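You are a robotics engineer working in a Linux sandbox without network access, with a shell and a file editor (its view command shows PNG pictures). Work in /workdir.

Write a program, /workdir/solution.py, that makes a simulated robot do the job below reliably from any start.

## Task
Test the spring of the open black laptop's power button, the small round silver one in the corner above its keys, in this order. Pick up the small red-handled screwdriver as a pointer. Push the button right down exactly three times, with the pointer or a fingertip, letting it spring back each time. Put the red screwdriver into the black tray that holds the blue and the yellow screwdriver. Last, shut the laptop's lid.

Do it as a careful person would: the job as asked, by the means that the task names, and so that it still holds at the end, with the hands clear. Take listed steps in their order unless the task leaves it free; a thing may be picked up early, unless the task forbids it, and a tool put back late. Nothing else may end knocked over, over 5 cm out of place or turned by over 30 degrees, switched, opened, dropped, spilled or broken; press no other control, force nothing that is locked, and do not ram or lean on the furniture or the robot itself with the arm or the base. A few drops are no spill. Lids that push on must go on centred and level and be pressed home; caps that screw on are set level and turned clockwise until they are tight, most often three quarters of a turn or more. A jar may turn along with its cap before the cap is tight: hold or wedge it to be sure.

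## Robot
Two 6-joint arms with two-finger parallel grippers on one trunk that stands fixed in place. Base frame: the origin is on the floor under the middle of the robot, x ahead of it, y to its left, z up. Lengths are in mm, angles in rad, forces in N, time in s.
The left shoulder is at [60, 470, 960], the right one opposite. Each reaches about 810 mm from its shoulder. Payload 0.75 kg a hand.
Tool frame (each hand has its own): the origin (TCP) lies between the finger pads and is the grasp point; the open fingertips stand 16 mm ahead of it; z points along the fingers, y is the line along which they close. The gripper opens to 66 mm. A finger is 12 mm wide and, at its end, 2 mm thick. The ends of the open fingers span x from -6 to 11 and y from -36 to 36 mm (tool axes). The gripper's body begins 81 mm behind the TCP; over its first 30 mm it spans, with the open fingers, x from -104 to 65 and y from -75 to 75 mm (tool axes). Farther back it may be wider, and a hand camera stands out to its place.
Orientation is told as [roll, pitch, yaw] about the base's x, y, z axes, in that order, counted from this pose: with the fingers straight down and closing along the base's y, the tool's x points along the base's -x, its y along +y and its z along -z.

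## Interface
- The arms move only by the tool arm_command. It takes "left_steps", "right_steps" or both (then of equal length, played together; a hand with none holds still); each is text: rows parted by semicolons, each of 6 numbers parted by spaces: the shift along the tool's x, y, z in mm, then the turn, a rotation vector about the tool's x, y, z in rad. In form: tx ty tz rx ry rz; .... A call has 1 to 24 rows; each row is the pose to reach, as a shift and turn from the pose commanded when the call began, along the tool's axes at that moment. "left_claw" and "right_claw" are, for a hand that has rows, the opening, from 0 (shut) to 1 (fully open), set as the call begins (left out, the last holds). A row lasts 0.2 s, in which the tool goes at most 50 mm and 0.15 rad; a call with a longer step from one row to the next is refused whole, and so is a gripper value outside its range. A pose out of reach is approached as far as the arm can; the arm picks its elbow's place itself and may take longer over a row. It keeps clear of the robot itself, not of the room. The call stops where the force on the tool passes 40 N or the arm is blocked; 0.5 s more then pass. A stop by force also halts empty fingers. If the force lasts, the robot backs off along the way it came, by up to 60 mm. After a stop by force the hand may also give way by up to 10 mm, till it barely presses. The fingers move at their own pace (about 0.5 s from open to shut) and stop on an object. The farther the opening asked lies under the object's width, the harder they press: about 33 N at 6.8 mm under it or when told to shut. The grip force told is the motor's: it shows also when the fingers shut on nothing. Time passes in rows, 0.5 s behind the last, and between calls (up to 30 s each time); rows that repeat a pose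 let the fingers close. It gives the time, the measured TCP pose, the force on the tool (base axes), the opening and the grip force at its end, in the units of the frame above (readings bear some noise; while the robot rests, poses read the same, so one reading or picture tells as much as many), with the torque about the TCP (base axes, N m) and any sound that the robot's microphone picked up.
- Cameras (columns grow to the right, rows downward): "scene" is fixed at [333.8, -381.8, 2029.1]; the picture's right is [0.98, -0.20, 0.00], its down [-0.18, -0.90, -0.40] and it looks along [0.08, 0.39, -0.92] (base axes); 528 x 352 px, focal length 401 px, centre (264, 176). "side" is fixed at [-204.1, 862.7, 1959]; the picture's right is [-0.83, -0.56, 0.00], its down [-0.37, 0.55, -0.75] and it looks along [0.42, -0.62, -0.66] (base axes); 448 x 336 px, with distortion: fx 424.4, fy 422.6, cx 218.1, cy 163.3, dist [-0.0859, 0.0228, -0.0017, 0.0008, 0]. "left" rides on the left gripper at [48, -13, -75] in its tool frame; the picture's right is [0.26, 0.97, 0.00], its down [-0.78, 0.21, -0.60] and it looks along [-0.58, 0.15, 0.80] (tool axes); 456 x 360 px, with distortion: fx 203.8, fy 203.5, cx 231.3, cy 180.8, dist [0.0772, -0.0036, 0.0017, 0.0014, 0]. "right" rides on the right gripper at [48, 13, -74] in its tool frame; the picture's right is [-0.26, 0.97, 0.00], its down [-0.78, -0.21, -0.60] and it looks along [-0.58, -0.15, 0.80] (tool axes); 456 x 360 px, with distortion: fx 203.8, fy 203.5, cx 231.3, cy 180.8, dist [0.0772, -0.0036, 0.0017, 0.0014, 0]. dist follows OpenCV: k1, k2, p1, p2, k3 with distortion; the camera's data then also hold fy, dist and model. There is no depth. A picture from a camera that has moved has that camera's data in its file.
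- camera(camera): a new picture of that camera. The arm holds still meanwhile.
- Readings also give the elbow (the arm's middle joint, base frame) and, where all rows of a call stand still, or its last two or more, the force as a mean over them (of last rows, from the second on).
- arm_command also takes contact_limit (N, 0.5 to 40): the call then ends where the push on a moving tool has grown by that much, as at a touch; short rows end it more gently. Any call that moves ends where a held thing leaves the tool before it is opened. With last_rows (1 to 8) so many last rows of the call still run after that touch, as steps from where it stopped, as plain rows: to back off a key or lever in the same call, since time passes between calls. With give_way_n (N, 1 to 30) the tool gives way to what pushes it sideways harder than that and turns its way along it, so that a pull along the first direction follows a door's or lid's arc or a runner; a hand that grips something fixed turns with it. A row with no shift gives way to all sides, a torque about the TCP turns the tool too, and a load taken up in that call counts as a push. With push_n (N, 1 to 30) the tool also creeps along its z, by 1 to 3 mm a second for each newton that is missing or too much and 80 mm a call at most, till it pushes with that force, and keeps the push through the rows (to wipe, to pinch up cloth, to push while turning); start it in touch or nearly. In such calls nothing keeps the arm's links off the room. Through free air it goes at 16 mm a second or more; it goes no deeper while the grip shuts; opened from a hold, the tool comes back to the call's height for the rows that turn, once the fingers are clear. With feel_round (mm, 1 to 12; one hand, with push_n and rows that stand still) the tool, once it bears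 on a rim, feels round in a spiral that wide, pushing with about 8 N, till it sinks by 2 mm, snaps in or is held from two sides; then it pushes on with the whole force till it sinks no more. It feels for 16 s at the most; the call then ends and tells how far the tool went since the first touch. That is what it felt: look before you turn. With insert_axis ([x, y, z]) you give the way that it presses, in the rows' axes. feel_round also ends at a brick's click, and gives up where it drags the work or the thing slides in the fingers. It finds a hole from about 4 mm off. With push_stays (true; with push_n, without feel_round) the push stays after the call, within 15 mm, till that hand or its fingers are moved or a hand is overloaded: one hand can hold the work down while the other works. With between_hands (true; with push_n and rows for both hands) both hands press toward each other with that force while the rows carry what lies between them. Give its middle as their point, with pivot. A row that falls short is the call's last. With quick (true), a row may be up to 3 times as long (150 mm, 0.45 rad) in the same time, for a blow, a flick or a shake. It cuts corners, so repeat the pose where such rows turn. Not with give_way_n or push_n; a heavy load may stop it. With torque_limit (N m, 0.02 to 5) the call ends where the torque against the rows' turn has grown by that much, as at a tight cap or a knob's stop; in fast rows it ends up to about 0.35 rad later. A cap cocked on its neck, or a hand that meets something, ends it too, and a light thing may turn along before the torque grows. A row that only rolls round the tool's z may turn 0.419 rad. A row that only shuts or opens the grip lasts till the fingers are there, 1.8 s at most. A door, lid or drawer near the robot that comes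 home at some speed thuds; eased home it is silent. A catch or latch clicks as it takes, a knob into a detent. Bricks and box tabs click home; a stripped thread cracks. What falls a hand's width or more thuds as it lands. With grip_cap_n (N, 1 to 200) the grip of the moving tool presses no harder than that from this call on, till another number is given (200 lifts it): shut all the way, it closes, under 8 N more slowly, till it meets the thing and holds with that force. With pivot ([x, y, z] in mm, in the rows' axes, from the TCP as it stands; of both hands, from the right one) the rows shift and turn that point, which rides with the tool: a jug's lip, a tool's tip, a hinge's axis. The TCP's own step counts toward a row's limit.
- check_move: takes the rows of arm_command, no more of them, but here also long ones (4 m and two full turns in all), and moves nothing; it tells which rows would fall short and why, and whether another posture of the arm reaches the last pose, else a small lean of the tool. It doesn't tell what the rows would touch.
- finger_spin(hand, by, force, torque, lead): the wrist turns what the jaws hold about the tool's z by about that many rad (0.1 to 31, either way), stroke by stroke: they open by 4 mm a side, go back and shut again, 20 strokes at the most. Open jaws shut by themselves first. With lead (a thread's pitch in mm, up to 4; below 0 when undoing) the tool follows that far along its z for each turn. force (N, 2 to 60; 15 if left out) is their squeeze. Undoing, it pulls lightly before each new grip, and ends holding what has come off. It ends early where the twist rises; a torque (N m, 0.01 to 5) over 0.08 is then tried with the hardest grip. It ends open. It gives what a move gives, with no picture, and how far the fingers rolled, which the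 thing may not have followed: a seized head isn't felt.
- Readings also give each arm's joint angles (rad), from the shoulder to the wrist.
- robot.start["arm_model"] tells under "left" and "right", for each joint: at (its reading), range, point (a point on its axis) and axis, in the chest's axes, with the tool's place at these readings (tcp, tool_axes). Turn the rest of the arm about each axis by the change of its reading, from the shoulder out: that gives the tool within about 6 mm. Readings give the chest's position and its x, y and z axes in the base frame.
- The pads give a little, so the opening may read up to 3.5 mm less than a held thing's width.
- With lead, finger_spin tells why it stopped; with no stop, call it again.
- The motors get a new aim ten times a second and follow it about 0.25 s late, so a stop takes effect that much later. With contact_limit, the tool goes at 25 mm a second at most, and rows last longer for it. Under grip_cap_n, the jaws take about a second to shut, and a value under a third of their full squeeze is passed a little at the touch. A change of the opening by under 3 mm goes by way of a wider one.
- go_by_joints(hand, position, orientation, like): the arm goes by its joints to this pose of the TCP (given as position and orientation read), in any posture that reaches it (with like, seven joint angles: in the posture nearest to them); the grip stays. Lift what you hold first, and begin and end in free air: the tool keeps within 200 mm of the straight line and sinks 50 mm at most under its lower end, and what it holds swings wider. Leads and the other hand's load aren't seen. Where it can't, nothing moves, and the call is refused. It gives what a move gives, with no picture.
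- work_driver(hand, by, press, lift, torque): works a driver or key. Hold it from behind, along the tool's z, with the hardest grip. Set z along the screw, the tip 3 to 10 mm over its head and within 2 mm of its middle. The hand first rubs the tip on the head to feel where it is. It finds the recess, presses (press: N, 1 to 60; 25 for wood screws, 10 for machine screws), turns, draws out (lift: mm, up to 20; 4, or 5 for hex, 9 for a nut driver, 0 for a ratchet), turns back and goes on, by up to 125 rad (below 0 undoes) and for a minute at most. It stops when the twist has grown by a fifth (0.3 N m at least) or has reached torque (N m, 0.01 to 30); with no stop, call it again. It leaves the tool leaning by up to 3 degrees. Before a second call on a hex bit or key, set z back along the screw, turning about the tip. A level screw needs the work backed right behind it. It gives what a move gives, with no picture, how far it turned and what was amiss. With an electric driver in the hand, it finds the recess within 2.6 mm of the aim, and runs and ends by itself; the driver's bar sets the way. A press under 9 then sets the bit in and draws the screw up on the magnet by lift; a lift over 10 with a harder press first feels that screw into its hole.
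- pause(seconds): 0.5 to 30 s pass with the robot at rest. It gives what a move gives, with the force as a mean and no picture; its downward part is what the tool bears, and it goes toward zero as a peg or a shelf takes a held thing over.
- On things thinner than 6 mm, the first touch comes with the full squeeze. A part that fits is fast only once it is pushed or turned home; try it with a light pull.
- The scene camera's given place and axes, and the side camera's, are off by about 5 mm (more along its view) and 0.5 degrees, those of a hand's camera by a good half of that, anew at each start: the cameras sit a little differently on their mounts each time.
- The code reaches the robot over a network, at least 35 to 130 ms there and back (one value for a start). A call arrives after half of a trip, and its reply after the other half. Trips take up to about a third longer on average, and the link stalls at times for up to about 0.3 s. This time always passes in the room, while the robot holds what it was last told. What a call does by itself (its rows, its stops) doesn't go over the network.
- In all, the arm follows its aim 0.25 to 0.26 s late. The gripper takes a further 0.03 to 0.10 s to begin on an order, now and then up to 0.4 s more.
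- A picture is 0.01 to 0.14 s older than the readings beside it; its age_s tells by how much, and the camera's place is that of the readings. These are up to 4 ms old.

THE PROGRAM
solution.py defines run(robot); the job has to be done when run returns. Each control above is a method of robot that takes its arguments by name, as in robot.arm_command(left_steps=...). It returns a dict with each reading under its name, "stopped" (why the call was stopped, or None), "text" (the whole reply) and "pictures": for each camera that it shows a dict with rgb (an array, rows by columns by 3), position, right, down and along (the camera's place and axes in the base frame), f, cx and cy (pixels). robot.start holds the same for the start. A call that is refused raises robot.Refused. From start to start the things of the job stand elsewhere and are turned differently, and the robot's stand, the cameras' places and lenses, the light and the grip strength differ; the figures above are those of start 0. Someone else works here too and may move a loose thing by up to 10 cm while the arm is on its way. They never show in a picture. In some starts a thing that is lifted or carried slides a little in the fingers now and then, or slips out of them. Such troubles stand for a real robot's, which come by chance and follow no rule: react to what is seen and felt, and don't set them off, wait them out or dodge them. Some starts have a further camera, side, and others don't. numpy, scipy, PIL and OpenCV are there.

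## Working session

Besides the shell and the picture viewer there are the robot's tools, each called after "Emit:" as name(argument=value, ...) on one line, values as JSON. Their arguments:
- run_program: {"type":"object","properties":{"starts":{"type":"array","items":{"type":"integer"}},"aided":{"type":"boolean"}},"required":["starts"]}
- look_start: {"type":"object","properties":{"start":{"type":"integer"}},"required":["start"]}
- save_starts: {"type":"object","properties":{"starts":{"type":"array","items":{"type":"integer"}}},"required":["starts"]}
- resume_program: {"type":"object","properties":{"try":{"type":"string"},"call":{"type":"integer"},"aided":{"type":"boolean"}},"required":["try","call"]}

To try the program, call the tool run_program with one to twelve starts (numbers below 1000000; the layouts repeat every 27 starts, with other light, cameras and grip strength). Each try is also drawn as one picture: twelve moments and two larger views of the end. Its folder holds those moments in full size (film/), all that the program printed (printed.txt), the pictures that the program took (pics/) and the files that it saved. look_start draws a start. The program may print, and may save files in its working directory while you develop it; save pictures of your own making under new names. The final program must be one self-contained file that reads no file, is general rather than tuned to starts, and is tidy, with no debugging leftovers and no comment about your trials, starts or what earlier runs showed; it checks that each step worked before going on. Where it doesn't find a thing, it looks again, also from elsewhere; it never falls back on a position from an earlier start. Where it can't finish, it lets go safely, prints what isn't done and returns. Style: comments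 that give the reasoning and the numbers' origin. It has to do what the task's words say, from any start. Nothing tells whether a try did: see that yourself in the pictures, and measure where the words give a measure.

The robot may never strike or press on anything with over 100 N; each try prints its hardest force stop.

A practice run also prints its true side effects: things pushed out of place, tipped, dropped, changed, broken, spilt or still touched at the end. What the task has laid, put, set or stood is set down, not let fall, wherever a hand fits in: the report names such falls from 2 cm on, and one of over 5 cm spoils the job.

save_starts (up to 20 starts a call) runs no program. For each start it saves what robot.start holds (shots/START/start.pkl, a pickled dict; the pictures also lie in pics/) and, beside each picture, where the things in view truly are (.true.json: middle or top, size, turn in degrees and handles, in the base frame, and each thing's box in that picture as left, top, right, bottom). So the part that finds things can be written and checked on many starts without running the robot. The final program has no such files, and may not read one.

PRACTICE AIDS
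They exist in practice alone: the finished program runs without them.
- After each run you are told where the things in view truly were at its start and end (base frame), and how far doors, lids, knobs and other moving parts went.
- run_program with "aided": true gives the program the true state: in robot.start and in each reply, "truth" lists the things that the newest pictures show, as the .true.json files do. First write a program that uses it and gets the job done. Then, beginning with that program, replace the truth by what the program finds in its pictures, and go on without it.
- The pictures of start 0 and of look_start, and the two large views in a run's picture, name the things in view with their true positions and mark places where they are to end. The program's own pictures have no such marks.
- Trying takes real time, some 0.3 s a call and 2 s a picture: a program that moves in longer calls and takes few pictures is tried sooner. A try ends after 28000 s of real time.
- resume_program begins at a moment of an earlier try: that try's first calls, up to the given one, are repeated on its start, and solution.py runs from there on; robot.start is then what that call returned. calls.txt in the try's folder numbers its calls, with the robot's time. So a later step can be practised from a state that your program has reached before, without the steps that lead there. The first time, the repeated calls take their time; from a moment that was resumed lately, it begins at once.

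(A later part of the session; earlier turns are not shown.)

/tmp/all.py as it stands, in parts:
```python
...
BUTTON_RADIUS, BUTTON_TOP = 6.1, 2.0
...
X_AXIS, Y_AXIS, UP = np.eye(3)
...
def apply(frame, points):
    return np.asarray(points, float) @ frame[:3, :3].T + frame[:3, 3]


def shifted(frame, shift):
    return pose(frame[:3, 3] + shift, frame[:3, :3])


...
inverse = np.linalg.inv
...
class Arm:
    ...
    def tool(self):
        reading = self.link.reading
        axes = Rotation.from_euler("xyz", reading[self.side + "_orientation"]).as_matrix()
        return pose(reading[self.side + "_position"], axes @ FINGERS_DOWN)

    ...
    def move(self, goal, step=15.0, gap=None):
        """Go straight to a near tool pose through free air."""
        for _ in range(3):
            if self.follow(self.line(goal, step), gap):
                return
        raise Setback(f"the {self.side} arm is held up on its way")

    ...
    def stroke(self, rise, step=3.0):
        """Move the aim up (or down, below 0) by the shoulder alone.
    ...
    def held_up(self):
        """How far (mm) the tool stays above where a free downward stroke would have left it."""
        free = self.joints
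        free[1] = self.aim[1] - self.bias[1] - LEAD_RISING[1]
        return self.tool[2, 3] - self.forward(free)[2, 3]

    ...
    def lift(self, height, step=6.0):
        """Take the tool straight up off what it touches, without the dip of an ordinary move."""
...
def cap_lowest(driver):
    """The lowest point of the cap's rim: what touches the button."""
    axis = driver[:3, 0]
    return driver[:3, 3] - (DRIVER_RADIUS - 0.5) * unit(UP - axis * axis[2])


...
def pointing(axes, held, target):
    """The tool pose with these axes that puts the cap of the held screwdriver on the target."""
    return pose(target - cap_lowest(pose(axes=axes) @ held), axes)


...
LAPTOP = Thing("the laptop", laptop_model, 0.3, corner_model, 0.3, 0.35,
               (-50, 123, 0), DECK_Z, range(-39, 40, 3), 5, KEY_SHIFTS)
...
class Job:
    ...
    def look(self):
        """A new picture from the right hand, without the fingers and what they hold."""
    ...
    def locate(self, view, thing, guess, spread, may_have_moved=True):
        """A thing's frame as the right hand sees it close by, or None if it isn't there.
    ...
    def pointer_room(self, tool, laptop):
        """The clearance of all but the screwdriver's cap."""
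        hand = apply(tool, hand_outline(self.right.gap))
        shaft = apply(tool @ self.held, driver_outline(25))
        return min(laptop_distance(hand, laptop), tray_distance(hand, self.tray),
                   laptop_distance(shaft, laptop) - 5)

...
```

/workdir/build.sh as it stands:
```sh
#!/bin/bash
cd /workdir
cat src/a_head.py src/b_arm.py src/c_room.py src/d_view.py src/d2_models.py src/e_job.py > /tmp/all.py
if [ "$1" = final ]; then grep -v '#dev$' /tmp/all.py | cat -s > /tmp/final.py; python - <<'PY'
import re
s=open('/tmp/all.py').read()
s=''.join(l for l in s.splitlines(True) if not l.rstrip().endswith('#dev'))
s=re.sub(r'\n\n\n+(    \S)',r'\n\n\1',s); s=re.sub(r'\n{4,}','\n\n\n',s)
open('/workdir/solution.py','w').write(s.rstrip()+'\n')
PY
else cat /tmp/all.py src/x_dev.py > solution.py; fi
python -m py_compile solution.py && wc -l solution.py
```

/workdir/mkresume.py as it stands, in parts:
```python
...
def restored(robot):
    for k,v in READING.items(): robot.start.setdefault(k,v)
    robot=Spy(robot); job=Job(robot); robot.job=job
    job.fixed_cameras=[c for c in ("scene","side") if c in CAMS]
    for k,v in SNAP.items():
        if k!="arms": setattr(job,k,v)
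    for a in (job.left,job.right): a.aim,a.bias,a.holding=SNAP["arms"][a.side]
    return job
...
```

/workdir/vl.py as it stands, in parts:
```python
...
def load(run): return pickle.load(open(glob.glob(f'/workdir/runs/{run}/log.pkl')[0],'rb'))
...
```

```bash
cd /workdir; cat src/c_room.py src/d_view.py src/z_stress.py src/x_dev.py
```

```text
# ----------------------------------------------------------------------------
# Clearance between the hand and the things on the bench
# ----------------------------------------------------------------------------
def hand_outline(gap):
    """Points on the hand's outline in the tool frame, taken from pictures of it."""
    points = []
    # Each finger widens from its tip to 27 mm either way and 27 mm thick.
    for share in np.linspace(0, 1, 6):
        across = np.linspace(-3 - 24 * share, 9 + 18 * share, 3)
        out = gap / 2 + 2 + 25 * share
        points += itertools.product(across, (-out, out), [FINGERTIP - 64 * share])
    # The fingers' roots, their rail, the hand camera, the bracket opposite it, and the wrist.
    points += itertools.product((-17, 0, 17), (-gap / 2 - 44, gap / 2 + 44), [-58])
    points += itertools.product((-27, 22), np.linspace(-51, 51, 5), (-76, -100))
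    points += itertools.product(np.linspace(-27, 22, 6), (-77, 77), (-76, -88, -100))
    points += itertools.product((45, 65), (-24, 0, 24), (-70, -92))
    points += itertools.product((-60, -90, -116), (-24, 24), (-97, -135))
    points += itertools.product((-38, 38), (-38, 38), (-140, -180, -225))
    return np.array(points, float)


def driver_outline(first=0.0):
    """Points along the screwdriver's axis in its own frame."""
    return np.outer(np.linspace(first, DRIVER_LENGTH, 10), (1, 0, 0))


def box_distance(points, frame, low, high):
    """The least distance from the points to a box; below 0 if one is inside it."""
    local = apply(inverse(frame), points)
    beyond = np.maximum(np.subtract(low, local), local - np.asarray(high))
    return (np.linalg.norm(np.maximum(beyond, 0), axis=1) + np.minimum(beyond.max(axis=1), 0)).min()


def lid_frame(laptop, angle):
    """Origin on the hinge, -x out along the lid, z out of the lid's back."""
    return laptop @ pose(HINGE, turn(y=angle))


def laptop_distance(points, laptop, lid_angle=LID_OPEN):
    base = box_distance(points, laptop, (DECK_X[0], DECK_Y[0], -25), (DECK_X[1], DECK_Y[1], 0))
    return min(base, box_distance(points, lid_frame(laptop, lid_angle), *LID_BOX))


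def tray_distance(points, tray):
    """Distance to the tray's walls, taken 5 mm higher for scraps that lie on the rim."""
    (x, y), top = TRAY_HALF, TRAY_HEIGHT + 5
    walls = [((-x, -y, 0), (x, -y + TRAY_WALL, top)), ((-x, y - TRAY_WALL, 0), (x, y, top)),
             ((-x, -y, 0), (-x + TRAY_WALL, y, top)), ((x - TRAY_WALL, -y, 0), (x, y, top))]
    return min(box_distance(points, tray, low, high) for low, high in walls)


def grip_frame(station, pitch=0.0, roll=0.0, skew=0.0):
    """The tool's pose in the frame of a lying screwdriver, for a grip `station` mm from the cap.

    Without skew the cap is on the hand camera's side. The shut fingers' lowest corner
    (6 mm along, 8 mm across) is on the bench.
    """
    axes = turn(z=skew) @ turn(x=roll) @ turn(y=pitch) @ FINGERS_DOWN
    depth = (DRIVER_RADIUS - 6 * abs(axes[2, 0]) - 8 * abs(axes[2, 1])) / -axes[2, 2]
    return pose((station, 0, 0), axes) @ pose((0, 0, depth - FINGERTIP))


def cap_lowest(driver):
    """The lowest point of the cap's rim: what touches the button."""
    axis = driver[:3, 0]
    return driver[:3, 3] - (DRIVER_RADIUS - 0.5) * unit(UP - axis * axis[2])


def pointer_axes(azimuth, dip, roll):
    """Tool axes for fingers that point `dip` below level, cap side down, and then rolled."""
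    return turn(z=azimuth) @ turn(y=dip - np.pi / 2) @ FINGERS_DOWN @ turn(z=roll)


def pointing(axes, held, target):
    """The tool pose with these axes that puts the cap of the held screwdriver on the target."""
    return pose(target - cap_lowest(pose(axes=axes) @ held), axes)


def standing_off(tool, distance):
    """A pose on the way in to a pointing pose.

    The target shows only 7 degrees from the picture's edge, so for a first look, from
    beyond 100 mm, the hand is turned toward it.
    """
    return backed(tool, distance) @ pose(axes=turn(0.06, 0.14) if distance > 100 else None)


# ----------------------------------------------------------------------------
# Pictures
# ----------------------------------------------------------------------------
# Corners of a finger's two convex parts, in the tool frame with y counted from its pad.
FINGER_PARTS = (
    ((9, 0, 16), (-1, 0, 16), (22, 6, -44), (23, 22, -44), (-20, 5, -44), (-20, 27, -44),
     (-27, 8, -66)),
    ((24, 9, -44), (25, 30, -44), (26, 27, -52), (17, 43, -56), (10, 45, -60), (-20, 27, -44),
     (-27, 9, -70), (20, 8, -70), (-27, 60, -70)))


class View:
    """A picture, its camera and the colour measures that the models are matched against."""

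    def __init__(self, picture, on_hand=False, correction=(0, 0, 0)):
        self.on_hand = on_hand
        axes = np.transpose([picture[key] for key in ("right", "down", "along")])
        self.frame = pose(np.add(picture["position"], correction), axes)
        self.place = self.frame[:3, 3]
        self.focal = (picture["f"], picture.get("fy", picture["f"]))
        self.centre = (picture["cx"], picture["cy"])
        self.dist = [float(k) for k in picture.get("dist", np.zeros(5))]
        rgb = np.asarray(picture["rgb"], np.float32)
        r, g, b = np.moveaxis(rgb, 2, 0)
        # "red" is weighted so that the wooden bench reads about 0 under any colour cast.
        # "pale" is high for silver and white, and low for wood, colours and black.
        self.measures = {"light": (r + g + b) / 3, "red": r - g - 0.7 * np.maximum(g - b, 0),
                         "pale": 1.5 * rgb.min(axis=2) - 0.5 * rgb.max(axis=2),
                         "blue": np.maximum(b - r, 0), "yellow": g - b}
        self.hidden = np.zeros(r.shape, np.uint8)
        self.blurred = {}

    def pixels(self, poses, points):
        """Columns and rows (poses x points) of a model's points; -99 outside the lens' field."""
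        to_camera = (inverse(self.frame) @ poses).astype(np.float32)
        points = np.column_stack([points, np.ones(len(points))]).astype(np.float32).T
        depth = np.maximum(to_camera[:, 2] @ points, 1e-3)
        x, y = to_camera[:, 0] @ points / depth, to_camera[:, 1] @ points / depth
        square = np.minimum(x * x + y * y, 9)
        k1, k2, p1, p2, k3 = self.dist
        gain = 1 + square * (k1 + square * (k2 + square * k3)) + 2 * (p1 * y + p2 * x)
        column = self.focal[0] * (x * gain + p2 * square) + self.centre[0]
        row = self.focal[1] * (y * gain + p1 * square) + self.centre[1]
        column[square >= 9] = -99
        return column, row

    def pixel_size(self, point):
        """The width (mm) that one pixel covers at a point."""
        return np.linalg.norm(point - self.place) / self.focal[0]

    def shows(self, point, margin):
        """Whether any of the bench within `margin` of a point is in the picture."""
        spots = [(x, y, 0) for x in (-margin, 0, margin) for y in (-margin, 0, margin)]
        return not np.isnan(self.sample("light", 0.7, pose(point)[None], spots)).all()

    def sample(self, measure, blur, poses, points):
        """A measure at a model's points (poses x points); NaN where the picture lacks them."""
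        if (measure, blur) not in self.blurred:
            image = cv2.GaussianBlur(self.measures[measure], (0, 0), blur)
            self.blurred[measure, blur] = np.where(self.hidden, np.float32(np.nan), image)
        return cv2.remap(self.blurred[measure, blur], *self.pixels(poses, points), cv2.INTER_LINEAR,
                         borderMode=cv2.BORDER_CONSTANT, borderValue=np.nan)

    def hide(self, frame, points, margin=3):
        """Leave out what lies within the outline of these points."""
        corners = np.vstack(self.pixels(frame[None], points)).T
        corners = corners[corners[:, 0] != -99].round().astype(np.int32)
        if len(corners) > 2:
            hull = cv2.convexHull(corners)
            cv2.fillConvexPoly(self.hidden, hull, 1)
            cv2.polylines(self.hidden, [hull], True, 1, 2 * margin)
            self.blurred.clear()

    def hide_fingers(self, tool, gap):
        for side, part in itertools.product((-1, 1), FINGER_PARTS):
            self.hide(tool, np.add(part, (0, gap / 2, 0)) * (1, side, 1))

    def hide_driver(self, driver):
        for first, last, radius in ((0, NOSE_END, DRIVER_RADIUS), (NOSE_END, DRIVER_LENGTH, 2)):
            self.hide(driver, [(x, radius * np.cos(a), radius * np.sin(a))
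                               for x in (first, last) for a in np.arange(12) * np.pi / 6])

    def hide_arm(self, arm):
        tool = arm.tool
        joints = [arm.shoulder, np.array(arm.link.reading[arm.side + "_elbow"]),
                  backed(tool, HAND)[:3, 3], backed(tool, 60)[:3, 3]]
        cube = 40 * np.array(list(itertools.product((-1, 1), repeat=3)))
        for a, b in zip(joints, joints[1:]):
            self.hide(pose(), np.vstack([a + cube, b + cube]), 1)
        self.hide(tool, hand_outline(arm.gap), 1)


Pair = namedtuple("Pair", "weight measure contrast high low choices")


class Cues:
    """What a thing should look like from one place: pairs of points that differ in a measure.

    `grain` is the coarseness in pixels: a coarse model is found from farther off, a fine
    one is more exact. `pardon` (0 to 1) is how far it is forgiven that parts are hidden.
    """

    def __init__(self, view, model, frame, grain, pardon=0.0):
        self.view, self.blur, self.pardon, self.pairs = view, 0.7 * grain, pardon, []
        self.eye = apply(inverse(frame), view.place)
        self.step = grain / view.focal[0]
        model(self)

    def add(self, weight, measure, contrast, high, low, choices=1):
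        """The measure is higher at `high` than at `low`; by `contrast` grey levels it counts half.

        With several `choices`, the points fall into so many groups, of which the best counts.
        """
        self.pairs.append(Pair(weight, measure, contrast, high, low, choices))

    def edge(self, weight, measure, contrast, points, along, rising, choices=1):
        """An edge through points, running `along`; the measure is higher on the `rising` side."""
        rays = points - self.eye
        across = unit(np.cross(along, rays))
        across *= np.sign(np.sum(across * rising, axis=1, keepdims=True))
        across *= self.step * np.linalg.norm(rays, axis=1, keepdims=True)
        self.add(weight, measure, contrast, points + across, points - across, choices)

    def agreement(self, pair, poses):
        """How well (-1 to 1) a cue holds, by pose and choice, and its hidden share."""
        values = self.view.sample(pair.measure, self.blur, poses, np.vstack([pair.high, pair.low]))
        rise = np.subtract(*np.hsplit(values, 2))
        hidden, rise = np.isnan(rise).mean(axis=1), np.nan_to_num(rise)
        # Bounded, so that a few glaring edges cannot outweigh many missing ones.
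        votes = rise / (np.abs(rise) + pair.contrast)
        return votes.reshape(len(poses), pair.choices, -1).mean(axis=2), hidden

    def parts(self, poses):  #dev
        return np.array([self.agreement(pair, poses)[0].max(axis=1) for pair in self.pairs])  #dev

    def score(self, poses):
        """The cues' weighted agreement for each pose: about 0 for a chance fit, 1 at best."""
        total = weight = 0
        for pair in self.pairs:
            agreement, hidden = self.agreement(pair, poses)
            total += pair.weight * agreement.max(axis=1)
            weight += pair.weight * (1 - self.pardon * hidden)
        return total / weight


def refine(view, model, guess, spread, grains=(4, 2, 1), pivot=(0, 0, 0), pardon=0.0):
    """The pose near a guess at which a model fits the picture best, and its score.

    `spread` is the guess' uncertainty along and about its own axes (mm, degrees). The search
    is a differential evolution, which gets over the false fits of repeating patterns.
    """
    random = np.random.default_rng(0)
    scale = np.array(spread) * np.repeat((1, np.pi / 180), 3)

    def poses(steps):
        moves = np.tile(np.eye(4), (len(steps), 1, 1))
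        moves[:, :3, :3] = Rotation.from_rotvec(steps[:, 3:] * scale[3:]).as_matrix()
        moves[:, :3, 3] = steps[:, :3] * scale[:3] + pivot - moves[:, :3, :3] @ pivot
        return guess @ moves

    def merit(steps):
        # A slight pull toward the guess settles what the picture leaves open.
        return cues.score(poses(steps)) / (1 + 0.008 * np.sum(steps**2, axis=1))

    size, best = 80, guess
    steps = 1.2 * random.normal(size=(4000, 6))
    for grain in grains:
        cues = Cues(view, model, best, grain, pardon)
        merits = merit(steps)
        order = np.argsort(-merits)[:size]
        steps, merits = steps[order], merits[order]
        for _ in range(40):
            leaders = np.argsort(-merits)[random.integers(size // 5, size=size)]
            a, b = random.integers(size, size=(2, size))
            drift = steps[leaders] - steps + steps[a] - steps[b]
            offspring = steps + random.uniform(0.4, 1, (size, 1)) * drift
            gained = merit(offspring)
            better = gained > merits
            steps[better], merits[better] = offspring[better], gained[better]
        best = poses(steps[[merits.argmax()]])[0]
        # The next, finer model starts round the survivors, and once more round the guess.
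        scatter = random.normal(size=(2, 10 * size, 6))
        steps = np.vstack([steps[merits.argmax()], 0.3 * scatter[0],
                           np.repeat(steps, 10, axis=0) + 0.15 * scatter[1]])
    return best, cues.score(best[None])[0]


def rivalled(view, model, fit, repeats, pardon=0.0):
    """A fit, or one of its repeats if that fits better."""
    if not repeats:
        return fit
    frames = fit[0] @ np.array([pose(shift) for shift in repeats])
    rivals = frames[np.argsort(-Cues(view, model, fit[0], 2, pardon).score(frames))[:2]]
    tilt = 1.5 if view.on_hand else 0.4
    spread = (3, 3, 2 * tilt, tilt, tilt, 1.5)
    fits = [refine(view, model, rival, spread, (2, 1), pardon=pardon) for rival in rivals]
    return max([fit] + fits, key=lambda fit: fit[1])


def search(view, thing, guess, reach=150):
    """The best fit of a level thing whose middle is within `reach` of a guess, and its score."""
    # A hand camera may be tilted by some degrees against its reading, so that things seem
    # to lie higher or lower than they do. A fixed one is off by half a degree.
    tilt, rises = (3, (-18, 0, 18)) if view.on_hand else (0.5, (0,))
    lattice = np.arange(-50, 50, thing.step) + thing.step / 2
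    shifts = np.array([pose((x, y, z)) for x in lattice for y in lattice for z in rises])
    tiles = np.arange(50 - reach, reach, 100)
    finds = []
    # Tile by tile, since a thing looks different from near by and from far off.
    for shift in itertools.product(tiles, tiles, [0]):
        middle = apply(guess, thing.middle) * (1, 1, 0) + thing.height * UP + shift
        if np.any(np.abs(middle - WORK_MIDDLE) > WORK_HALF) or not view.shows(middle, margin=50):
            continue
        grain = max(1, round(0.8 * thing.step / view.pixel_size(middle)))
        best = []
        for yaw in heading(guess) + np.radians(thing.yaws):
            centred = flat(*middle, yaw) @ inverse(pose(thing.middle))
            scores = Cues(view, thing.model, centred, grain).score(shifts @ centred)
            best.append((scores.max(), shifts[scores.argmax()] @ centred, grain))
        finds.append(max(best, key=lambda find: find[0]))
    finds.sort(key=lambda find: -find[0])
    fits = [refine(view, thing.model, frame, (thing.step, thing.step, 3 * tilt, tilt, tilt, 5),
                   (grain, (grain + 1) / 2, 1), thing.middle) for _, frame, grain in finds[:4]]
    best = max(fits, key=lambda fit: fit[1], default=(guess, 0))
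    return rivalled(view, thing.model, best, thing.repeats)


# test hook: after the first pick-up, let the screwdriver go at an awkward place
CASES = {669: "across", 705: "keys", 511: "lean_in", 508: "on_others", 576: "lean_out", 544: "beside", 460: "across",
         459: "lean_in", 483: "keys", 591: "on_others", 558: "lean_out"}
_pick = Job.pick_up
def _pick_and_drop(self):
    _pick(self)
    if getattr(self, "dropped", False): return
    self.dropped = True
    arm = self.right
    reds = [t for t in self.link.robot.start["truth"] if "precision" in str(t)]
    x0 = min(CASES, key=lambda x: min(abs(x - t["centre"][0]) + 1000 * (t["centre"][2] > 889) for t in reds))
    case = FORCE or CASES[x0]
    tray = self.tray if np.cos(heading(self.tray)) > 0 else self.tray @ pose(axes=turn(z=np.pi))
    best = None
    for flip in (0, np.pi):
        # place: frame of the screwdriver's centre of mass (50 mm from the cap)
        place = {"across": tray @ flat(10, 0, 60, np.pi / 2 + flip) @ pose((-25, 0, 0)),
                 "lean_in": tray @ flat(-10, 0, 70, np.radians(60) + flip) @ pose((25, 0, 0)),
                 "on_others": tray @ flat(0, 5, 90, np.radians(15) + flip) @ pose((-25, 0, 0)),
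                 "lean_out": tray @ flat(-20, 0, 65, np.pi / 2 + flip) @ pose((-80, 0, 0)),
                 "beside": tray @ flat(0, -TRAY_HALF[1] - 14, 60, flip) @ pose((-25, 0, 0)),
                 "keys": self.laptop @ flat(-130, 30, 50, np.radians(60) + flip)}[case]
        tool = place @ pose((-50, 0, 0)) @ inverse(self.held)
        cost = 1000 * (not arm.reaches(tool)) + angle_between(tool, arm.tool)
        if best is None or cost < best[0]: best = cost, tool
    self.travel(arm, arm.within_reach(best[1]))
    arm.holding = False
    arm.set_gap(25); arm.set_gap(0)
    note("TEST DROP", case, best[0], arm.tool[:3, 3])
    raise Setback("test drop " + case)
Job.pick_up = _pick_and_drop
FORCE = None


import pickle, traceback
np.set_printoptions(precision=1, suppress=True, linewidth=200)
LOG = []
def fmt(v):
    if isinstance(v, (float, np.floating)): return "%.2f" % v
    if isinstance(v, tuple): return "(" + " ".join(map(fmt, v)) + ")"
    return str(v)
def note(*a):
    with open("notes.txt", "a") as f: print("[%d]" % (len(LOG) - 1), *map(fmt, a), file=f)
def keep(tag, **data):
    LOG[-1][2].setdefault("kept", []).append((tag, data))
def state(arm, goal):
    r = arm.link.reading
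    return "t=%.0f at %s err %s ang %.1f qerr %s bias %s F %s gap %.1f" % (r["clock"], arm.tool[:3, 3], arm.tool[:3, 3] - goal[:3, 3], np.degrees(angle_between(arm.tool, goal)),
        np.round(1000 * wrap(arm.joints - arm.solve(goal))).astype(int), np.round(1000 * arm.bias).astype(int), r[arm.side + "_force"], arm.gap)
class Spy:
    def __init__(s, robot):
        s.robot, s.start, s.Refused = robot, robot.start, robot.Refused
        LOG.append(("start", {}, dict(robot.start)))
    def __getattr__(s, name):
        def call(**kw):
            j = s.__dict__.get("job")
            if j: LOG[-1][2]["snap"] = dict({k: getattr(j, k) for k in ("laptop", "tray", "driver", "held", "lane", "presses", "lid_angle", "overlap", "mount_error")},
                arms={a.side: (a.aim.copy(), a.bias.copy(), a.holding) for a in (j.left, j.right)})
            o = getattr(s.robot, name)(**kw)
            LOG.append((name, kw, dict(o)))
            extra = [l for l in o["text"].splitlines() if l.startswith("heard") or "reach" in l]
            if o.get("stopped") or extra: note("   !!", o.get("stopped"), extra)
            return o
        return call
```

```bash
cd /workdir; cat src/d2_models.py
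```

```text
# ----------------------------------------------------------------------------
# What the things look like
# ----------------------------------------------------------------------------
def fingers_model(cues):
    """The outline of the open fingers, dark against the bench."""
    outline = np.array([(19.1, 16.7, -29), (9, 0, FINGERTIP),
                        (-1.2, 0, FINGERTIP), (-15.5, 3.5, -29)])
    for side in (-1, 1):
        corners = (outline + FULL_GAP / 2 * Y_AXIS) * (1, side, 1)
        for a, b in zip(corners, corners[1:]):
            points = a + np.outer(np.linspace(0.08, 0.92, 10), b - a)
            cues.edge(1, "light", 30, points, b - a, points - corners.mean(axis=0))


def driver_model(cues, held=False):
    """A silver cap, a black grip, a red band and a bright shaft."""
    facing = unit(cues.eye * (0, 1, 1))
    side = np.cross(X_AXIS, facing)

    def flanks(first, last, radius, sign=1):
        outward = np.repeat([side, -side], 8, axis=0)
        stations = np.tile(np.linspace(first, last, 8), 2)
        return np.outer(stations, X_AXIS) + radius * outward, X_AXIS, -sign * outward

    def ring(station, radius, sign=1):
        angles = np.linspace(-0.9, 0.9, 7)
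        outward = np.outer(np.cos(angles), facing) + np.outer(np.sin(angles), side)
        return station * X_AXIS + radius * outward, np.cross(X_AXIS, outward), sign * X_AXIS

    cues.edge(3, "red", 25, *flanks(BAND_START + 3, BAND_END - 5, DRIVER_RADIUS))
    cues.edge(1, "red", 25, *ring(BAND_START, DRIVER_RADIUS))
    cues.edge(1, "red", 25, *ring(BAND_END, DRIVER_RADIUS, -1))
    cues.edge(1, "light", 30, *ring(CAP_END, DRIVER_RADIUS, -1))
    cues.edge(3 if held else 1, "pale", 20, *flanks(2, CAP_END - 1, CAP_RADIUS))
    grip = flanks(CAP_END + 3, BAND_START - 3, DRIVER_RADIUS, -1)
    shaft = flanks(NOSE_END + 6, DRIVER_LENGTH - 10, SHAFT_RADIUS)
    if held:
        cues.edge(1, "pale", 20, *shaft)
        cues.edge(1, "pale", 20, *ring(DRIVER_LENGTH - 2, 0.3, -1))
    else:
        # On wood the black grip stands out, on black the shaft.
        points, rising = np.vstack([grip[0], shaft[0]]), np.vstack([grip[2], shaft[2]])
        cues.edge(2, "light", 30, points, X_AXIS, rising, choices=2)


def held_model(cues):
    driver_model(cues, held=True)


def box_edges(eye, frame, low, high, wanted):
    """Points on some edges of a box, with the edges' directions and the ways out from them.

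    `wanted` picks an edge by its way out and by how many of its two faces the eye sees.
    """
    eye, bounds, found = apply(inverse(frame), eye), np.array([low, high], float), []
    for run, (a, b) in enumerate(((1, 2), (0, 2), (0, 1))):
        for i, j in itertools.product((0, 1), repeat=2):
            point, out = bounds[0] + 3, np.zeros(3)
            point[[a, b]], out[[a, b]] = (bounds[i, a], bounds[j, b]), (2 * i - 1, 2 * j - 1)
            while wanted(out, np.sum(out * (eye - point) > 0)) and point[run] < high[run] - 2:
                found.append((point.copy(), np.eye(3)[run], out))
                # About evenly spaced in the picture.
                point[run] += min(14, 0.04 * np.linalg.norm(point - eye))
    points, along, outward = np.reshape(found, (-1, 3, 3)).transpose(1, 0, 2) @ frame[:3, :3].T
    return points + frame[:3, 3], along, outward


def on_outline(_, faces):
    return faces == 1


def walls_model(cues, rim_weight=2):
    """A black box on the wooden bench. Its rim is grey: paler than what shows inside it, and
    than the walls' outer faces, which are black or mirror the bench.
    """
    outer = (*-TRAY_HALF, 0), (*TRAY_HALF, TRAY_HEIGHT)
    inner = (*TRAY_WALL - TRAY_HALF, 0), (*TRAY_HALF - TRAY_WALL, TRAY_HEIGHT)
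    cues.edge(2, "light", 30, *box_edges(cues.eye, pose(), *outer, on_outline))
    points, along, outward = box_edges(cues.eye, pose(), *outer, lambda out, _: out[2] > 0)
    cues.edge(1, "yellow", 10, points, along, outward * (1, 1, 0))
    within = box_edges(cues.eye, pose(), *inner, lambda out, _: out[2] > 0)
    points, along, outward = box_edges(cues.eye, pose(), *outer,
                                       lambda out, faces: out[2] > 0 and faces == 2)
    points, along, rising = map(np.vstack, zip(within, (points, along, -outward)))
    cues.edge(rim_weight, "pale", 15, points, along, rising * (1, 1, 0))


def tray_model(cues):
    # From afar the rim is hardly a pixel wide.
    walls_model(cues, rim_weight=1)
    bands_model(cues)


LANES = np.arange(-45.0, 46, 3)


def bands_model(cues):
    """A blue and a yellow band, each in some lane along the tray's floor.

    Whichever way those screwdrivers point, their bands reach 6 mm past the tray's middle.
    """
    middles = np.array([(x, y, TRAY_FLOOR + DRIVER_RADIUS) for y in LANES for x in (-4, -4, 4, 4)])
    beside = middles + np.tile([(0, 13, 0), (0, -13, 0)], (len(middles) // 2, 1))
    for colour in ("blue", "yellow"):
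        cues.add(1, colour, 20, middles, beside, len(LANES))


def free_lane(view, tray):
    """Where across the tray the fingers have the most room between its walls and contents."""
    cues = Cues(view, bands_model, tray, 2)
    taken = [LANES[cues.agreement(pair, tray[None])[0].argmax()] for pair in cues.pairs]
    # The fingers widen upward: at the rim's height they need 12 mm more than at the floor.
    room = [np.abs(LANES - lane) - DRIVER_RADIUS for lane in taken]
    room.append(TRAY_HALF[1] - TRAY_WALL - 12 - np.abs(LANES))
    note("lanes", taken)  #dev
    return LANES[np.min(room, axis=0).argmax()]


# The keys' letters, row by row from the right; "-" and "'" lie off the lattice.
ROW_STEP, KEY_STEP = np.array([-19.15, -5.05, 0]), KEY_PITCH * Y_AXIS
ROWS = [[(-20.2, 34.3, 1.2) + ROW_STEP * row + KEY_STEP * column for column in range(first, 12)]
        for row, first in enumerate((0, 0, 0, 2))]
LETTERS = np.delete(np.vstack(ROWS), [1, 25], axis=0)
ROW_ENDS = np.array([row[end] for end in (0, -1) for row in ROWS])

# Shifted by whole keys, the keyboard looks much the same.
KEY_SHIFTS = [ROW_STEP * row + KEY_STEP * column
              for row in (-1, 0, 1) for column in range(-3, 4) if row or column]


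def letters_model(cues):
    """White letters on black keys, and none beyond the rows' ends."""
    marks, probes = LETTERS, np.zeros((1, 3))
    if cues.step * np.linalg.norm(cues.eye) < 1.5:
        # Where a letter covers many pixels it takes several probes; near ones count double.
        marks = np.vstack([LETTERS, LETTERS[LETTERS[:, 1] < 100]])
        probes = np.array([(x, y, 0) for x in (-2.7, 0, 2.7) for y in (-1, 1)])

    def lighter(weight, letters, offsets):
        cues.add(weight, "light", 40, *(np.vstack([spots + probe for probe in probes])
                                        for spots in (letters, letters + offsets)))

    for axis in (X_AXIS, Y_AXIS):
        to_gaps = np.repeat([axis, -axis], len(marks), axis=0) * KEY_PITCH / 2
        lighter(1, np.vstack([marks, marks]), to_gaps)
    lighter(0.5, ROW_ENDS, np.repeat([-KEY_STEP, KEY_STEP], 4, axis=0))


def corner_model(cues):
    """The round button, lighter than the deck, and what lies round it.

    The letters repeat every 19 mm; the keyboard's dark right edge and the screen's corner
    tell which of them is which.
    """
    letters_model(cues)
    angles = np.arange(24) * np.pi / 12
    outward = np.column_stack([np.cos(angles), np.sin(angles), 0 * angles])
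    rim = BUTTON_RADIUS * outward + np.outer(np.where(outward @ cues.eye < 0, 1.8, 0.7), UP)
    cues.edge(1.5, "light", 10, rim, np.cross(UP, outward), -outward)
    cues.edge(0.5, "yellow", 6, rim, np.cross(UP, outward), -outward)
    key_edges = [(x - 19 * row, 21.9 - 5.1 * row, 1.2)
                 for row in range(4) for x in (-28, -24, -20, -16)]
    cues.edge(0.5, "light", 10, np.array(key_edges), X_AXIS, Y_AXIS)
    lid = lid_frame(pose(), LID_OPEN)
    side = apply(lid, SCREEN_CORNER - np.outer(np.linspace(3, 60, 12), X_AXIS))
    foot = apply(lid, SCREEN_CORNER + np.outer(np.linspace(3, 30, 8), Y_AXIS))
    cues.edge(0.6, "light", 8, side, lid[:3, 0], -lid[:3, 1])
    cues.edge(0.4, "light", 8, foot, lid[:3, 1], lid[:3, 0])


def laptop_model(cues):
    """For finding the laptop from afar: the letters, the button and the screen behind them."""
    letters_model(cues)
    ring = [11 * turn(z=angle)[:, 0] for angle in np.arange(8) * np.pi / 4]
    cues.add(0.3, "light", 30, np.tile(BUTTON_TOP * UP, (8, 1)), np.array(ring))
    lid = lid_frame(pose(), LID_OPEN)
    cues.edge(0.7, "light", 30, *box_edges(cues.eye, lid, *LID_BOX, on_outline))


# model, enough: what is searched for, and a score that lies between what the thing itself
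#     gets in poor light and what the best look-alike in the bench's clutter gets.
# detail, plain, pardon: the same for a close look, in which the fingers hide much of it.
# middle, height, yaws, step: the point that is searched for, and the search's lattice.
# repeats: shifts by which a fit may be mistaken.
Thing = namedtuple("Thing", "name model enough detail plain pardon middle height yaws step repeats")
DRIVER = Thing("the red screwdriver", driver_model, 0.52, driver_model, 0.4, 0,
               (45, 0, 0), BENCH_Z + DRIVER_RADIUS, range(0, 360, 12), 6.25, ())
TRAY = Thing("the tray", tray_model, 0.48, walls_model, 0.26, 0.8,
             (0, 0, 0), BENCH_Z, range(-90, 90, 10), 10, ())
LAPTOP = Thing("the laptop", laptop_model, 0.3, corner_model, 0.3, 0.35,
               (-50, 123, 0), DECK_Z, range(-39, 40, 3), 5, KEY_SHIFTS)
# The part of the bench that the right arm can work on, and spots to look at in a search,
# spread so that the hand camera's views of them cover that part.
WORK_MIDDLE, WORK_HALF = np.array([550, -150, BENCH_Z]), np.array([260, 560, 100])
LOOKOUTS = [(x, y, BENCH_Z)
            for x, y in ((400, -280), (590, -450), (400, 20), (420, -520), (590, -180))]
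```

```bash
cd /workdir; ls runs | tail -20; d=$(ls -d runs/037*416*); ls $d; grep -n -E "stroke|pressed|lifted|cap|!!|pointer|held" $d/notes.txt | sed -n 1,140p | cut -c1-190 | tail -70
```

```text
035_start303
035_start304
035_start305
035_start306
035_start307
035_start308
035_start309
035_start310
035_start311
036_start300
036_start304
036_start307
036_start308
036_start310
037_start408
037_start410
037_start411
037_start412
037_start413
037_start416
calls.txt
film
film.png
log.pkl
notes.txt
pics
printed.txt
solution.py
25:[19]    stroke 896.80 0.55 0 [0.7, 1.2, 5.7]
26:[20]    stroke 896.60 4.35 0 [-9.6, -1.4, 8.3]
27:[21]    stroke 896.50 8.25 0 [-9.6, -2.9, 12.8]
30:[25]    held 0.59 [32.5 -0.1 10.5] [0.  0.2] [59. 59.]
53:[47]    stroke 925.40 -0.59 0 [-3.1, -4.2, 3.6]
54:[48]    stroke 923.20 0.92 0 [-14.1, -18.4, -1.5]
55:[49]    stroke 923.00 4.13 0 [-10.9, -15.0, 3.6]
56:[50]    stroke 921.50 3.96 0 [2.8, 3.2, 16.3]
57:[51]    stroke 921.50 7.67 0 [-14.6, -18.3, 8.0]
60:[56]    held 0.62 [33.2  0.8  8.5] [-0.8 -0. ] [62. 62.]
62:[58] pointer (61 25 -40 10.93)
65:[61]    held 0.61 [33.1  0.8  8.7] [-0.6 -0.4] [61. 61. 61.]
67:[61]    cap [ -60.1 -111.9   68.3]
69:[61] pointer (58 28 -35 9.19)
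71:[63]    held 0.62 [33.7  0.5  8.5] [-0.4 -0.2] [62. 62. 62.]
73:[63]    cap [-43.1 -70.1  53.2]
76:[65]    held 0.61 [33.5  0.6  8.4] [-0.3 -0. ] [61. 61. 61.]
78:[65]    cap [-23.6 -39.7  36.7]
81:[67]    held 0.56 [33.5  0.7  8.4] [-0.2 -0. ] [56. 56. 56.]
83:[67]    cap [-10.  -16.5  21.6]
86:[69]    held 0.54 [33.7  0.7  8.4] [-0.1 -0. ] [54. 54. 54.]
88:[69]    cap [ 0.7 -0.4 12.4]
90:[70]    !! None ['heard: click']
91:[70]    stroke [524.6 -65.1 942.4] 1.82 1
92:[70] pressed 1 [ 1.6 -0.1  0.5]
93:[72] lifted 1 [ 2.1  0.7 12.4]
95:[74]    held 0.54 [33.8  0.7  8.3] [-0.1  0.1] [54. 54. 54.]
97:[74]    cap [-0.7  0.2  9.2]
99:[75]    !! None ['heard: click']
100:[75]    stroke [520.4 -65.2 942.3] 3.31 2
101:[75] pressed 2 [-2.7  0.3  0.4]
102:[77] lifted 2 [-2.4  0.9 14. ]
104:[79]    held 0.52 [33.6  0.6  7.7] [0.1 1.1] [52. 52. 52.]
106:[79]    cap [-0.5 -0.6 16.5]
108:[80]    !! None ['heard: click, click']
109:[80]    stroke [523.  -65.5 942.2] 2.25 4
110:[80] pressed 4 [ 0.1 -0.9  0.6]
111:[82] lifted 4 [ 0.7 -1.  14.7]
115:[88]    held 0.58 [33.1 -0.4 12.3] [ 0.4 -0.9] [53. 58. 58.]
121:[90]    held 0.60 [32.9 -0.6  9.1] [0.6 4.4] [60. 62. 62.]
127:[92]    held 0.66 [33.4 -0.5  8.6] [0.5 5.1] [66. 66. 66.]
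132:[94]    stroke 901.80 1.08 4 [-8.9, -5.3, 0.6]
133:[95]    stroke 901.30 4.58 4 [-1.4, -0.4, 6.6]
135:[96]    held 0.61 [33.4 -0.2  8.6] [0.4 5.1] [61. 62. 62.]
149:[119]    stroke 932.10 13.96 4 [-3.0, 4.2, 17.5]
```

```bash
cd /workdir; cat mkresume.py; sed -n 76,86p runs/037_start416/calls.txt | cut -c1-400; python - <<'E'
import pickle
L=pickle.load(open('runs/037_start416/log.pkl','rb'))
for i in (70,75,80):
    print(L[i][1]); print(L[i][2]['text']); print()
E
ls dev
```

```text
# usage: mkresume.py RUN CALL script.py : solution.py = dev build + restored job + script
import sys,pickle,glob,subprocess,numpy as np
run,call,script=sys.argv[1],int(sys.argv[2]),sys.argv[3]
L=pickle.load(open(f'/workdir/runs/{run}/log.pkl','rb'))
snap=L[call][2]['snap']; reading={}
for n,kw,o in L[:call+1]: reading.update({k:v for k,v in o.items() if k not in('pictures','kept','snap','truth','text')})
cams=list(L[0][2]['pictures'])
subprocess.run('./build.sh',shell=True,check=True)
np.set_printoptions(precision=8,threshold=99999)
with open('/workdir/solution.py','a') as f:
    f.write('\narray=np.array\nSNAP=%r\nREADING=%r\nCAMS=%r\n'%(snap,reading,cams))
    f.write('''
np.set_printoptions(precision=1, suppress=True, linewidth=200)
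def restored(robot):
    for k,v in READING.items(): robot.start.setdefault(k,v)
    robot=Spy(robot); job=Job(robot); robot.job=job
    job.fixed_cameras=[c for c in ("scene","side") if c in CAMS]
    for k,v in SNAP.items():
        if k!="arms": setattr(job,k,v)
    for a in (job.left,job.right): a.aim,a.bias,a.holding=SNAP["arms"][a.side]
    return job
''')
    f.write(open(script).read())
76 206.4 s arm_command
77 207.9 s arm_command
78 209.1 s arm_command
79 209.2 s camera
80 216.2 s arm_command
81 217.4 s arm_command
82 218.7 s arm_command
83 219.9 s arm_command
84 222.3 s arm_command
85 227.7 s arm_command
86 232.3 s arm_command
{'right_steps': '5.43306 3.57461 3.21010 -0.00781 0.00741 0.00497; 10.87176 7.20105 6.35179 -0.01563 0.01482 0.00994; 16.31535 10.87880 9.42461 -0.02344 0.02224 0.01491; 16.31535 10.87880 9.42461 -0.02344 0.02224 0.01491'}
clock: 193.8
left_position: [300.1, 470.6, 1157.4]
left_orientation: [0.002, 0.012, 0.0]
left_force: [-0.3, -0.3, -0.3]
left_torque: [0.0, 0.02, 0.0]
left_finger_gap: 66.0
left_gripper_force: 0.1
left_joint angles: [-0.002, -0.335, 0.0, 1.587, -0.002, 1.902, -0.002]
left_elbow: [17.9, 469.9, 1263.0]
right_position: [524.6, -65.1, 942.4]
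right_orientation: [-0.791, -0.831, 2.014]
right_force: [-12.3, -9.1, 8.0]
right_torque: [-0.1, 0.02, 0.03]
right_finger_gap: 11.7
right_gripper_force: 24.9
right_joint angles: [0.581, 0.513, 0.0, 1.6, 1.555, 0.429, -2.381]
right_elbow: [225.8, -360.8, 1192.1]
right joints allow a turn about the tool's z of: [5.411, -0.698]
chest position: [-0.1, 0.0, 959.9]
chest axes: [[1.0, 0.0, 0.0001], [0.0, 1.0, 0.0], [-0.0001, 0.0, 1.0]]
heard: click

{'right_steps': '5.56094 3.62925 3.29501 -0.00804 0.00758 0.00523; 11.12744 7.31381 6.51845 -0.01609 0.01515 0.01046; 16.69869 11.05314 9.66984 -0.02413 0.02273 0.01569; 22.27384 14.84668 12.74870 -0.03218 0.03031 0.02092; 27.85206 18.69385 15.75458 -0.04022 0.03788 0.02615; 33.43251 22.59409 18.68702 -0.04826 0.04546 0.03138; 33.43251 22.59409 18.68702 -0.04826 0.04546 0.03138'}
clock: 205.2
left_position: [300.1, 470.6, 1157.4]
left_orientation: [0.002, 0.012, 0.0]
left_force: [-0.1, -0.3, -0.5]
left_torque: [-0.01, 0.04, 0.01]
left_finger_gap: 66.0
left_gripper_force: 0.0
left_joint angles: [-0.002, -0.335, 0.0, 1.587, -0.002, 1.902, -0.002]
left_elbow: [17.9, 469.9, 1263.0]
right_position: [520.4, -65.2, 942.3]
right_orientation: [-0.791, -0.834, 2.021]
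right_force: [-5.5, -4.4, 10.6]
right_torque: [-0.23, -0.1, -0.01]
right_finger_gap: 11.7
right_gripper_force: 24.6
right_joint angles: [0.583, 0.504, 0.0, 1.618, 1.58, 0.435, -2.405]
right_elbow: [225.1, -361.1, 1194.1]
right joints allow a turn about the tool's z of: [5.411, -0.698]
chest position: [-0.1, 0.0, 959.9]
chest axes: [[1.0, 0.0, 0.0002], [0.0, 1.0, 0.0], [-0.0002, 0.0, 1.0]]
heard: click

{'right_steps': '5.12014 3.36385 2.99055 -0.00737 0.00686 0.00491; 10.24397 6.77466 5.92097 -0.01475 0.01373 0.00981; 15.37086 10.23200 8.79089 -0.02212 0.02059 0.01472; 20.50016 13.73545 11.59995 -0.02950 0.02745 0.01963; 20.50016 13.73545 11.59995 -0.02950 0.02745 0.01963'}
clock: 216.2
left_position: [300.1, 470.6, 1157.4]
left_orientation: [0.002, 0.012, 0.0]
left_force: [-0.9, -0.3, 0.5]
left_torque: [0.01, 0.0, 0.01]
left_finger_gap: 66.0
left_gripper_force: 0.1
left_joint angles: [-0.002, -0.335, 0.0, 1.587, -0.002, 1.902, -0.002]
left_elbow: [17.9, 469.9, 1263.0]
right_position: [523.0, -65.5, 942.2]
right_orientation: [-0.8, -0.834, 2.035]
right_force: [-7.1, -3.7, 7.9]
right_torque: [-0.33, -0.21, -0.3]
right_finger_gap: 11.7
right_gripper_force: 25.1
right_joint angles: [0.578, 0.513, 0.0, 1.607, 1.578, 0.447, -2.412]
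right_elbow: [226.9, -361.0, 1192.2]
right joints allow a turn about the tool's z of: [5.411, -0.698]
chest position: [-0.1, 0.0, 959.9]
chest axes: [[1.0, 0.0, 0.0001], [0.0, 1.0, 0.0], [-0.0001, 0.0, 1.0]]
heard: click, click

cal1.py
click1.py
click2.py
e1.py
e2.py
e3.py
e4.py
e5.py
e_job_aided.py
lib0.py
lib1.py
lid1.py
model.py
press1.py
slip1.py
```

```bash
cd /workdir; cat > t61.py <<'E'
import glob,re
import numpy as np
rows=[]
for f in sorted(glob.glob('runs/0[23]*/notes.txt')):
    L=open(f).read().splitlines()
    for i,l in enumerate(L):
        m=re.match(r'\[(\d+)\]\s+stroke \[(.*)\] (\S+) (\d+)',l)
        if m:
            prev=L[i-1]
            n=prev.count('click') if '!!' in prev and prev.startswith('[%s]'%m.group(1)) else 0
            rows.append((f.split('/')[1],int(m.group(1)),float(m.group(3)),n))
F=np.array([r[2] for r in rows]);N=np.array([r[3] for r in rows])
print(len(rows))
for lo,hi in ((-5,1),(1,1.5),(1.5,2),(2,2.5),(2.5,3),(3,3.5),(3.5,4),(4,9)):
    s=(F>=lo)&(F<hi); print(lo,hi,s.sum(),[int((N[s]==k).sum()) for k in range(4)])
print([r for r in rows if r[3]>1])
E
python t61.py
```

```text
330
-5 1 5 [2, 3, 0, 0]
1 1.5 11 [1, 10, 0, 0]
1.5 2 59 [0, 59, 0, 0]
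2 2.5 100 [1, 97, 2, 0]
2.5 3 84 [3, 81, 0, 0]
3 3.5 49 [1, 47, 1, 0]
3.5 4 9 [0, 9, 0, 0]
4 9 12 [2, 10, 0, 0]
[('020_start0', 69, 2.2, 2), ('030_start220', 65, 3.33, 2), ('037_start416', 80, 2.25, 2)]
```

```bash
cd /workdir; for f in dev/click1.py dev/click2.py dev/press1.py; do echo "== $f"; cat $f; done; ls -d runs/* | grep -v _start[0-9]*$ | head; ls runs | awk -F_ '{print $1}' | uniq -c | tr '\n' ' '; grep -n -B8 -A8 "click, click" runs/030_start220/notes.txt | cut -c1-200
```

```text
== dev/click1.py
def run(robot):
    job=restored(robot); arm=job.right; seen=job.laptop@pose(axes=turn(*np.radians([-3,-6.3,0])))
    rng=np.random.default_rng(1)
    def cap(): return apply(inverse(seen), cap_lowest(arm.tool @ job.held)) - BUTTON_TOP * UP
    def see():
        nonlocal seen
        l=job.locate(job.look(),LAPTOP,seen,3)
        if l is not None: seen=l
        return l is not None
    try:
        see()
        for k in range(64):
            extra,step=[(1,6),(2.5,6),(4,6),(8,6),(8,3),(8,12),(2.5,3),(2.5,12)][k%8]
            aim=rng.uniform(-4,3,2)
            arm.move(pointing(arm.tool[:3,:3],job.held,apply(seen,(*aim,BUTTON_TOP+10))),step=10)
            if not see(): print("lost"); break
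            c0=cap(); n=job.link.clicks
            arm.stroke(arm.held_up()-c0[2]-extra,step=step); h1=arm.held_up(); n1=job.link.clicks-n; c1=cap()
            if h1<7: arm.stroke(h1-8,step=5)
            h2=arm.held_up(); n2=job.link.clicks-n-n1; c2=cap()
            arm.lift(12,step=60); n3=job.link.clicks-n-n1-n2
            print("%2d extra %.1f step %2d from %s: clicks %d %d %d  held %.1f %.1f at %s %s grip %s"%(k,extra,step,c0,n1,n2,n3,h1,h2,c1,c2,job.held[:3,3]), "***" if n1+n2+n3!=1 else "")
    except Exception: traceback.print_exc(file=__import__("sys").stdout)
== dev/click2.py
def experiment(job):
    arm=job.right; seen=job.laptop; axes=job.plan_pointer(seen); aim=np.array([0.,-0.5])
    def plan(distance):
        attitude = seen[:3, :3] @ axes if distance else arm.tool[:3, :3]
        return backed(pointing(attitude, job.held, apply(seen, (*aim, BUTTON_TOP + 10))), distance), None
    def see(view, distance):
        nonlocal seen
        l=job.locate(view,LAPTOP,seen,3+.08*distance)
        if l is not None: seen=l
        return l is not None
    def cap(): return apply(inverse(seen), cap_lowest(arm.tool @ job.held)) - BUTTON_TOP * UP
    job.home_in([(110,30)],plan,see); axes=job.plan_pointer(seen,3.)
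    job.home_in([(90, 15), (50, 9), (20, 5), (0, 2.5)],plan,see)
    k_=110e3/arm.lever**2; print("lever",arm.lever,"N/mm",k_)
    for k in range(30):
        force,step=[(2.5,4),(2.5,9),(3.5,4),(3.5,9),(4.5,4),(4.5,9)][k%6]
        c0=cap(); n=job.link.clicks; g0=job.held.copy()
        arm.stroke(arm.held_up()-c0[2]-force/k_,step=step); h1=arm.held_up(); n1=job.link.clicks-n; c1=cap()
        arm.lift(12,step=60); n3=job.link.clicks-n-n1; c2=cap()
        arm.move(plan(0)[0],step=10)
        if not see(job.look(),0): print("lost"); break
        print("%2d force %.1f step %2d from %s: clicks %d %d  push %.1f at %s lifted %s swing %.1f grip %s room %.1f"%(k,force,step,c0,n1,n3,h1*k_,c1,c2,57.3*(job.held[2,0]-g0[2,0]),job.held[:3,3],job.pointer_room(shifted(arm.tool,-cap()[2]*UP),seen)), "***" if n1+n3!=1 else "")
        if job.pointer_room(shifted(arm.tool,-cap()[2]*UP),seen)<1: break
    job.draw_back(arm,100)
def run(robot):
    robot=Spy(robot); job=Job(robot); robot.job=job
    try:
        job.laptop=job.find(LAPTOP); job.tray=job.find(TRAY)
        for _ in range(4):
            try: job.pick_up(); experiment(job); break
            except Setback as s: print(s); job.draw_back(job.right)
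    except Exception: traceback.print_exc(file=__import__("sys").stdout)
    pickle.dump([(n,k,{a:b for a,b in o.items() if a!='pictures'}) for n,k,o in LOG], open("log2.pkl", "wb"))
== dev/press1.py

def run(robot):
    robot.start.setdefault("arm_model", ARM_MODEL)
    link=Link(Spy(robot)); arm=Arm(link,"right")
    arm.stroke(-2)
    arm.aim=arm.joints
    def btn(): return [t.get('now') for t in link.reading.get('truth',[]) if 'power' in t['name']]
    link.call("camera",camera="right")
    contact=None; extra=0; out=[]
    for k in range(30):
        c0=link.clicks
        if contact is not None:
            arm.stroke(contact-4-(arm.tool[2,3]-arm.held_up()),step=6.0)
        for _ in range(5):
            if link.clicks>c0: break
            arm.stroke(-4,step=4.1)
        c1=link.clicks; h=arm.held_up(); b=btn(); contact=arm.tool[2,3]
        if k%10==9: link.call("camera",camera="right")
        slack = h + arm.lever * (LEAD_RISING[1] - LEAD_FALLING[1])
        arm.stroke(slack+12,step=60)
        note(k,c1-c0,link.clicks-c1,h,b,contact,arm.tool[:3,3])
        out.append("%d%d"%(c1-c0,link.clicks-c1))
    print(" ".join(out))
    pickle.dump(LOG, open("log.pkl", "wb"))
      1 003       1 004       1 005       1 006       2 007       2 008       1 009       2 010       2 011       8 012       1 013       1 014       2 015       4 016       1 017       6 018       1 019       6 020       4 021       1 022       4 023      10 024      12 025       6 028       8 029       8 030      12 031      12 032      12 033      12 034      12 035       5 036       6 037 88-[60]    stroke [509.1  -3.3 932.4] 2.39 1
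89-[60] pressed 1 [-1.7  0.7  0.6]
90-[62] lifted 1 [-2.2  1.4 13.9]
91-[63] homing 0 t=143 at [510.8  -4.8 947. ] err [ 0.7 -0.1  3. ] ang 0.3 qerr [ 0  0 -6 -9  0 10] bias [  2   1  -7  23   5 -12] F [10.8, 9.8, -3.4] gap 12.2
92-[64]    held 0.57 [37.4  1.8  5.3] [0.2 2.9] [57. 57. 57.]
93-[64]    locate the laptop 0.55 [528.4 -24.  902.7] [-1.4 -0.4  5.2]
94-[64]    cap [-0.2 -1.6 15.7]
95-[64]    off 1.72
96:[65]    !! None ['heard: click, click']
97-[65]    stroke [511.3  -6.2 931.5] 3.33 3
98-[65] pressed 3 [-0.1 -3.1  0.4]
99-[66] lifted 3 [-0.5 -3.6  9.2]
100-[68]    laying (0 0 0 9.67)
101-[68] travel right 4 -17.41 [ 515.9 -201.3  997.5]
102-[71] homing 100 t=166 at [ 512.2 -199.3  998.7] err [-3.7  2.   1.2] ang 1.2 qerr [  2   0  -2  13  10 -14] bias [ 0 -1 -5 15  1 -4] F [-24.6, -14.7, -10.2] gap 12.2
103-[72]    held 0.57 [36.  -1.   8.4] [1.2 2.3] [51. 57. 57.]
104-[72]    locate the tray 0.51 [ 530.8 -194.5  878.5] [-3.3  1.6 -1.4]
```

```bash
cd /workdir; cat > dev/click3.py <<'E'
def run(robot):
    job=restored(robot); arm=job.right
    seen=job.laptop
    rng=np.random.default_rng(SEED)
    def cap(): return apply(inverse(seen), cap_lowest(arm.tool @ job.held)) - BUTTON_TOP * UP
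    def see():
        nonlocal seen
        l=job.locate(job.look(),LAPTOP,seen,4)
        if l is not None: seen=l
        return l is not None
    axes=arm.tool[:3,:3].copy()
    out=open("strokes.txt","w")
    try:
        # the very same stroke as in the try
        n=job.link.clicks
        arm.stroke(arm.held_up()-H0-3.5/arm.stiffness,step=8); print("replay",job.link.clicks-n, arm.held_up()*arm.stiffness)
        arm.lift(12,step=60)
        for k in range(N):
            if k%5==0:
                if not see(): print("lost"); break
                if job.pointer_room(shifted(arm.tool,-cap()[2]*UP),seen)<0: print("no room"); break
            if k%5==0 or np.linalg.norm(cap()[:2]-(-0.5,-0.7))>2.5:
                arm.move(pointing(axes,job.held,apply(seen,(-0.5,-0.7,BUTTON_TOP+12))),step=10)
            force,step=PLAN[k%len(PLAN)]
            c0=cap(); n=job.link.clicks; g0=job.held.copy(); h0=arm.held_up()
            arm.stroke(arm.held_up()-c0[2]-force/arm.stiffness,step=step); h1=arm.held_up(); n1=job.link.clicks-n; c1=cap()
            arm.lift(rng.uniform(10,18),step=60); n3=job.link.clicks-n-n1
            print(k,force,step,*np.round(c0,1),round(h0,1),n1,n3,round(h1*arm.stiffness,2),*np.round(c1,1),round(57.3*job.held[2,0],1),file=out,flush=True)
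    except Exception: traceback.print_exc(file=__import__("sys").stdout)
SEED=1; H0=14.5; N=240
PLAN=[(3.5,8),(3.5,3),(3.5,14),(3.5,5),(2.5,8),(3.5,11),(3.5,20)]
E
export OMP_NUM_THREADS=1 OPENBLAS_NUM_THREADS=1; python mkresume.py 037_start416 79 dev/click3.py
```

```text
1686 solution.py
```

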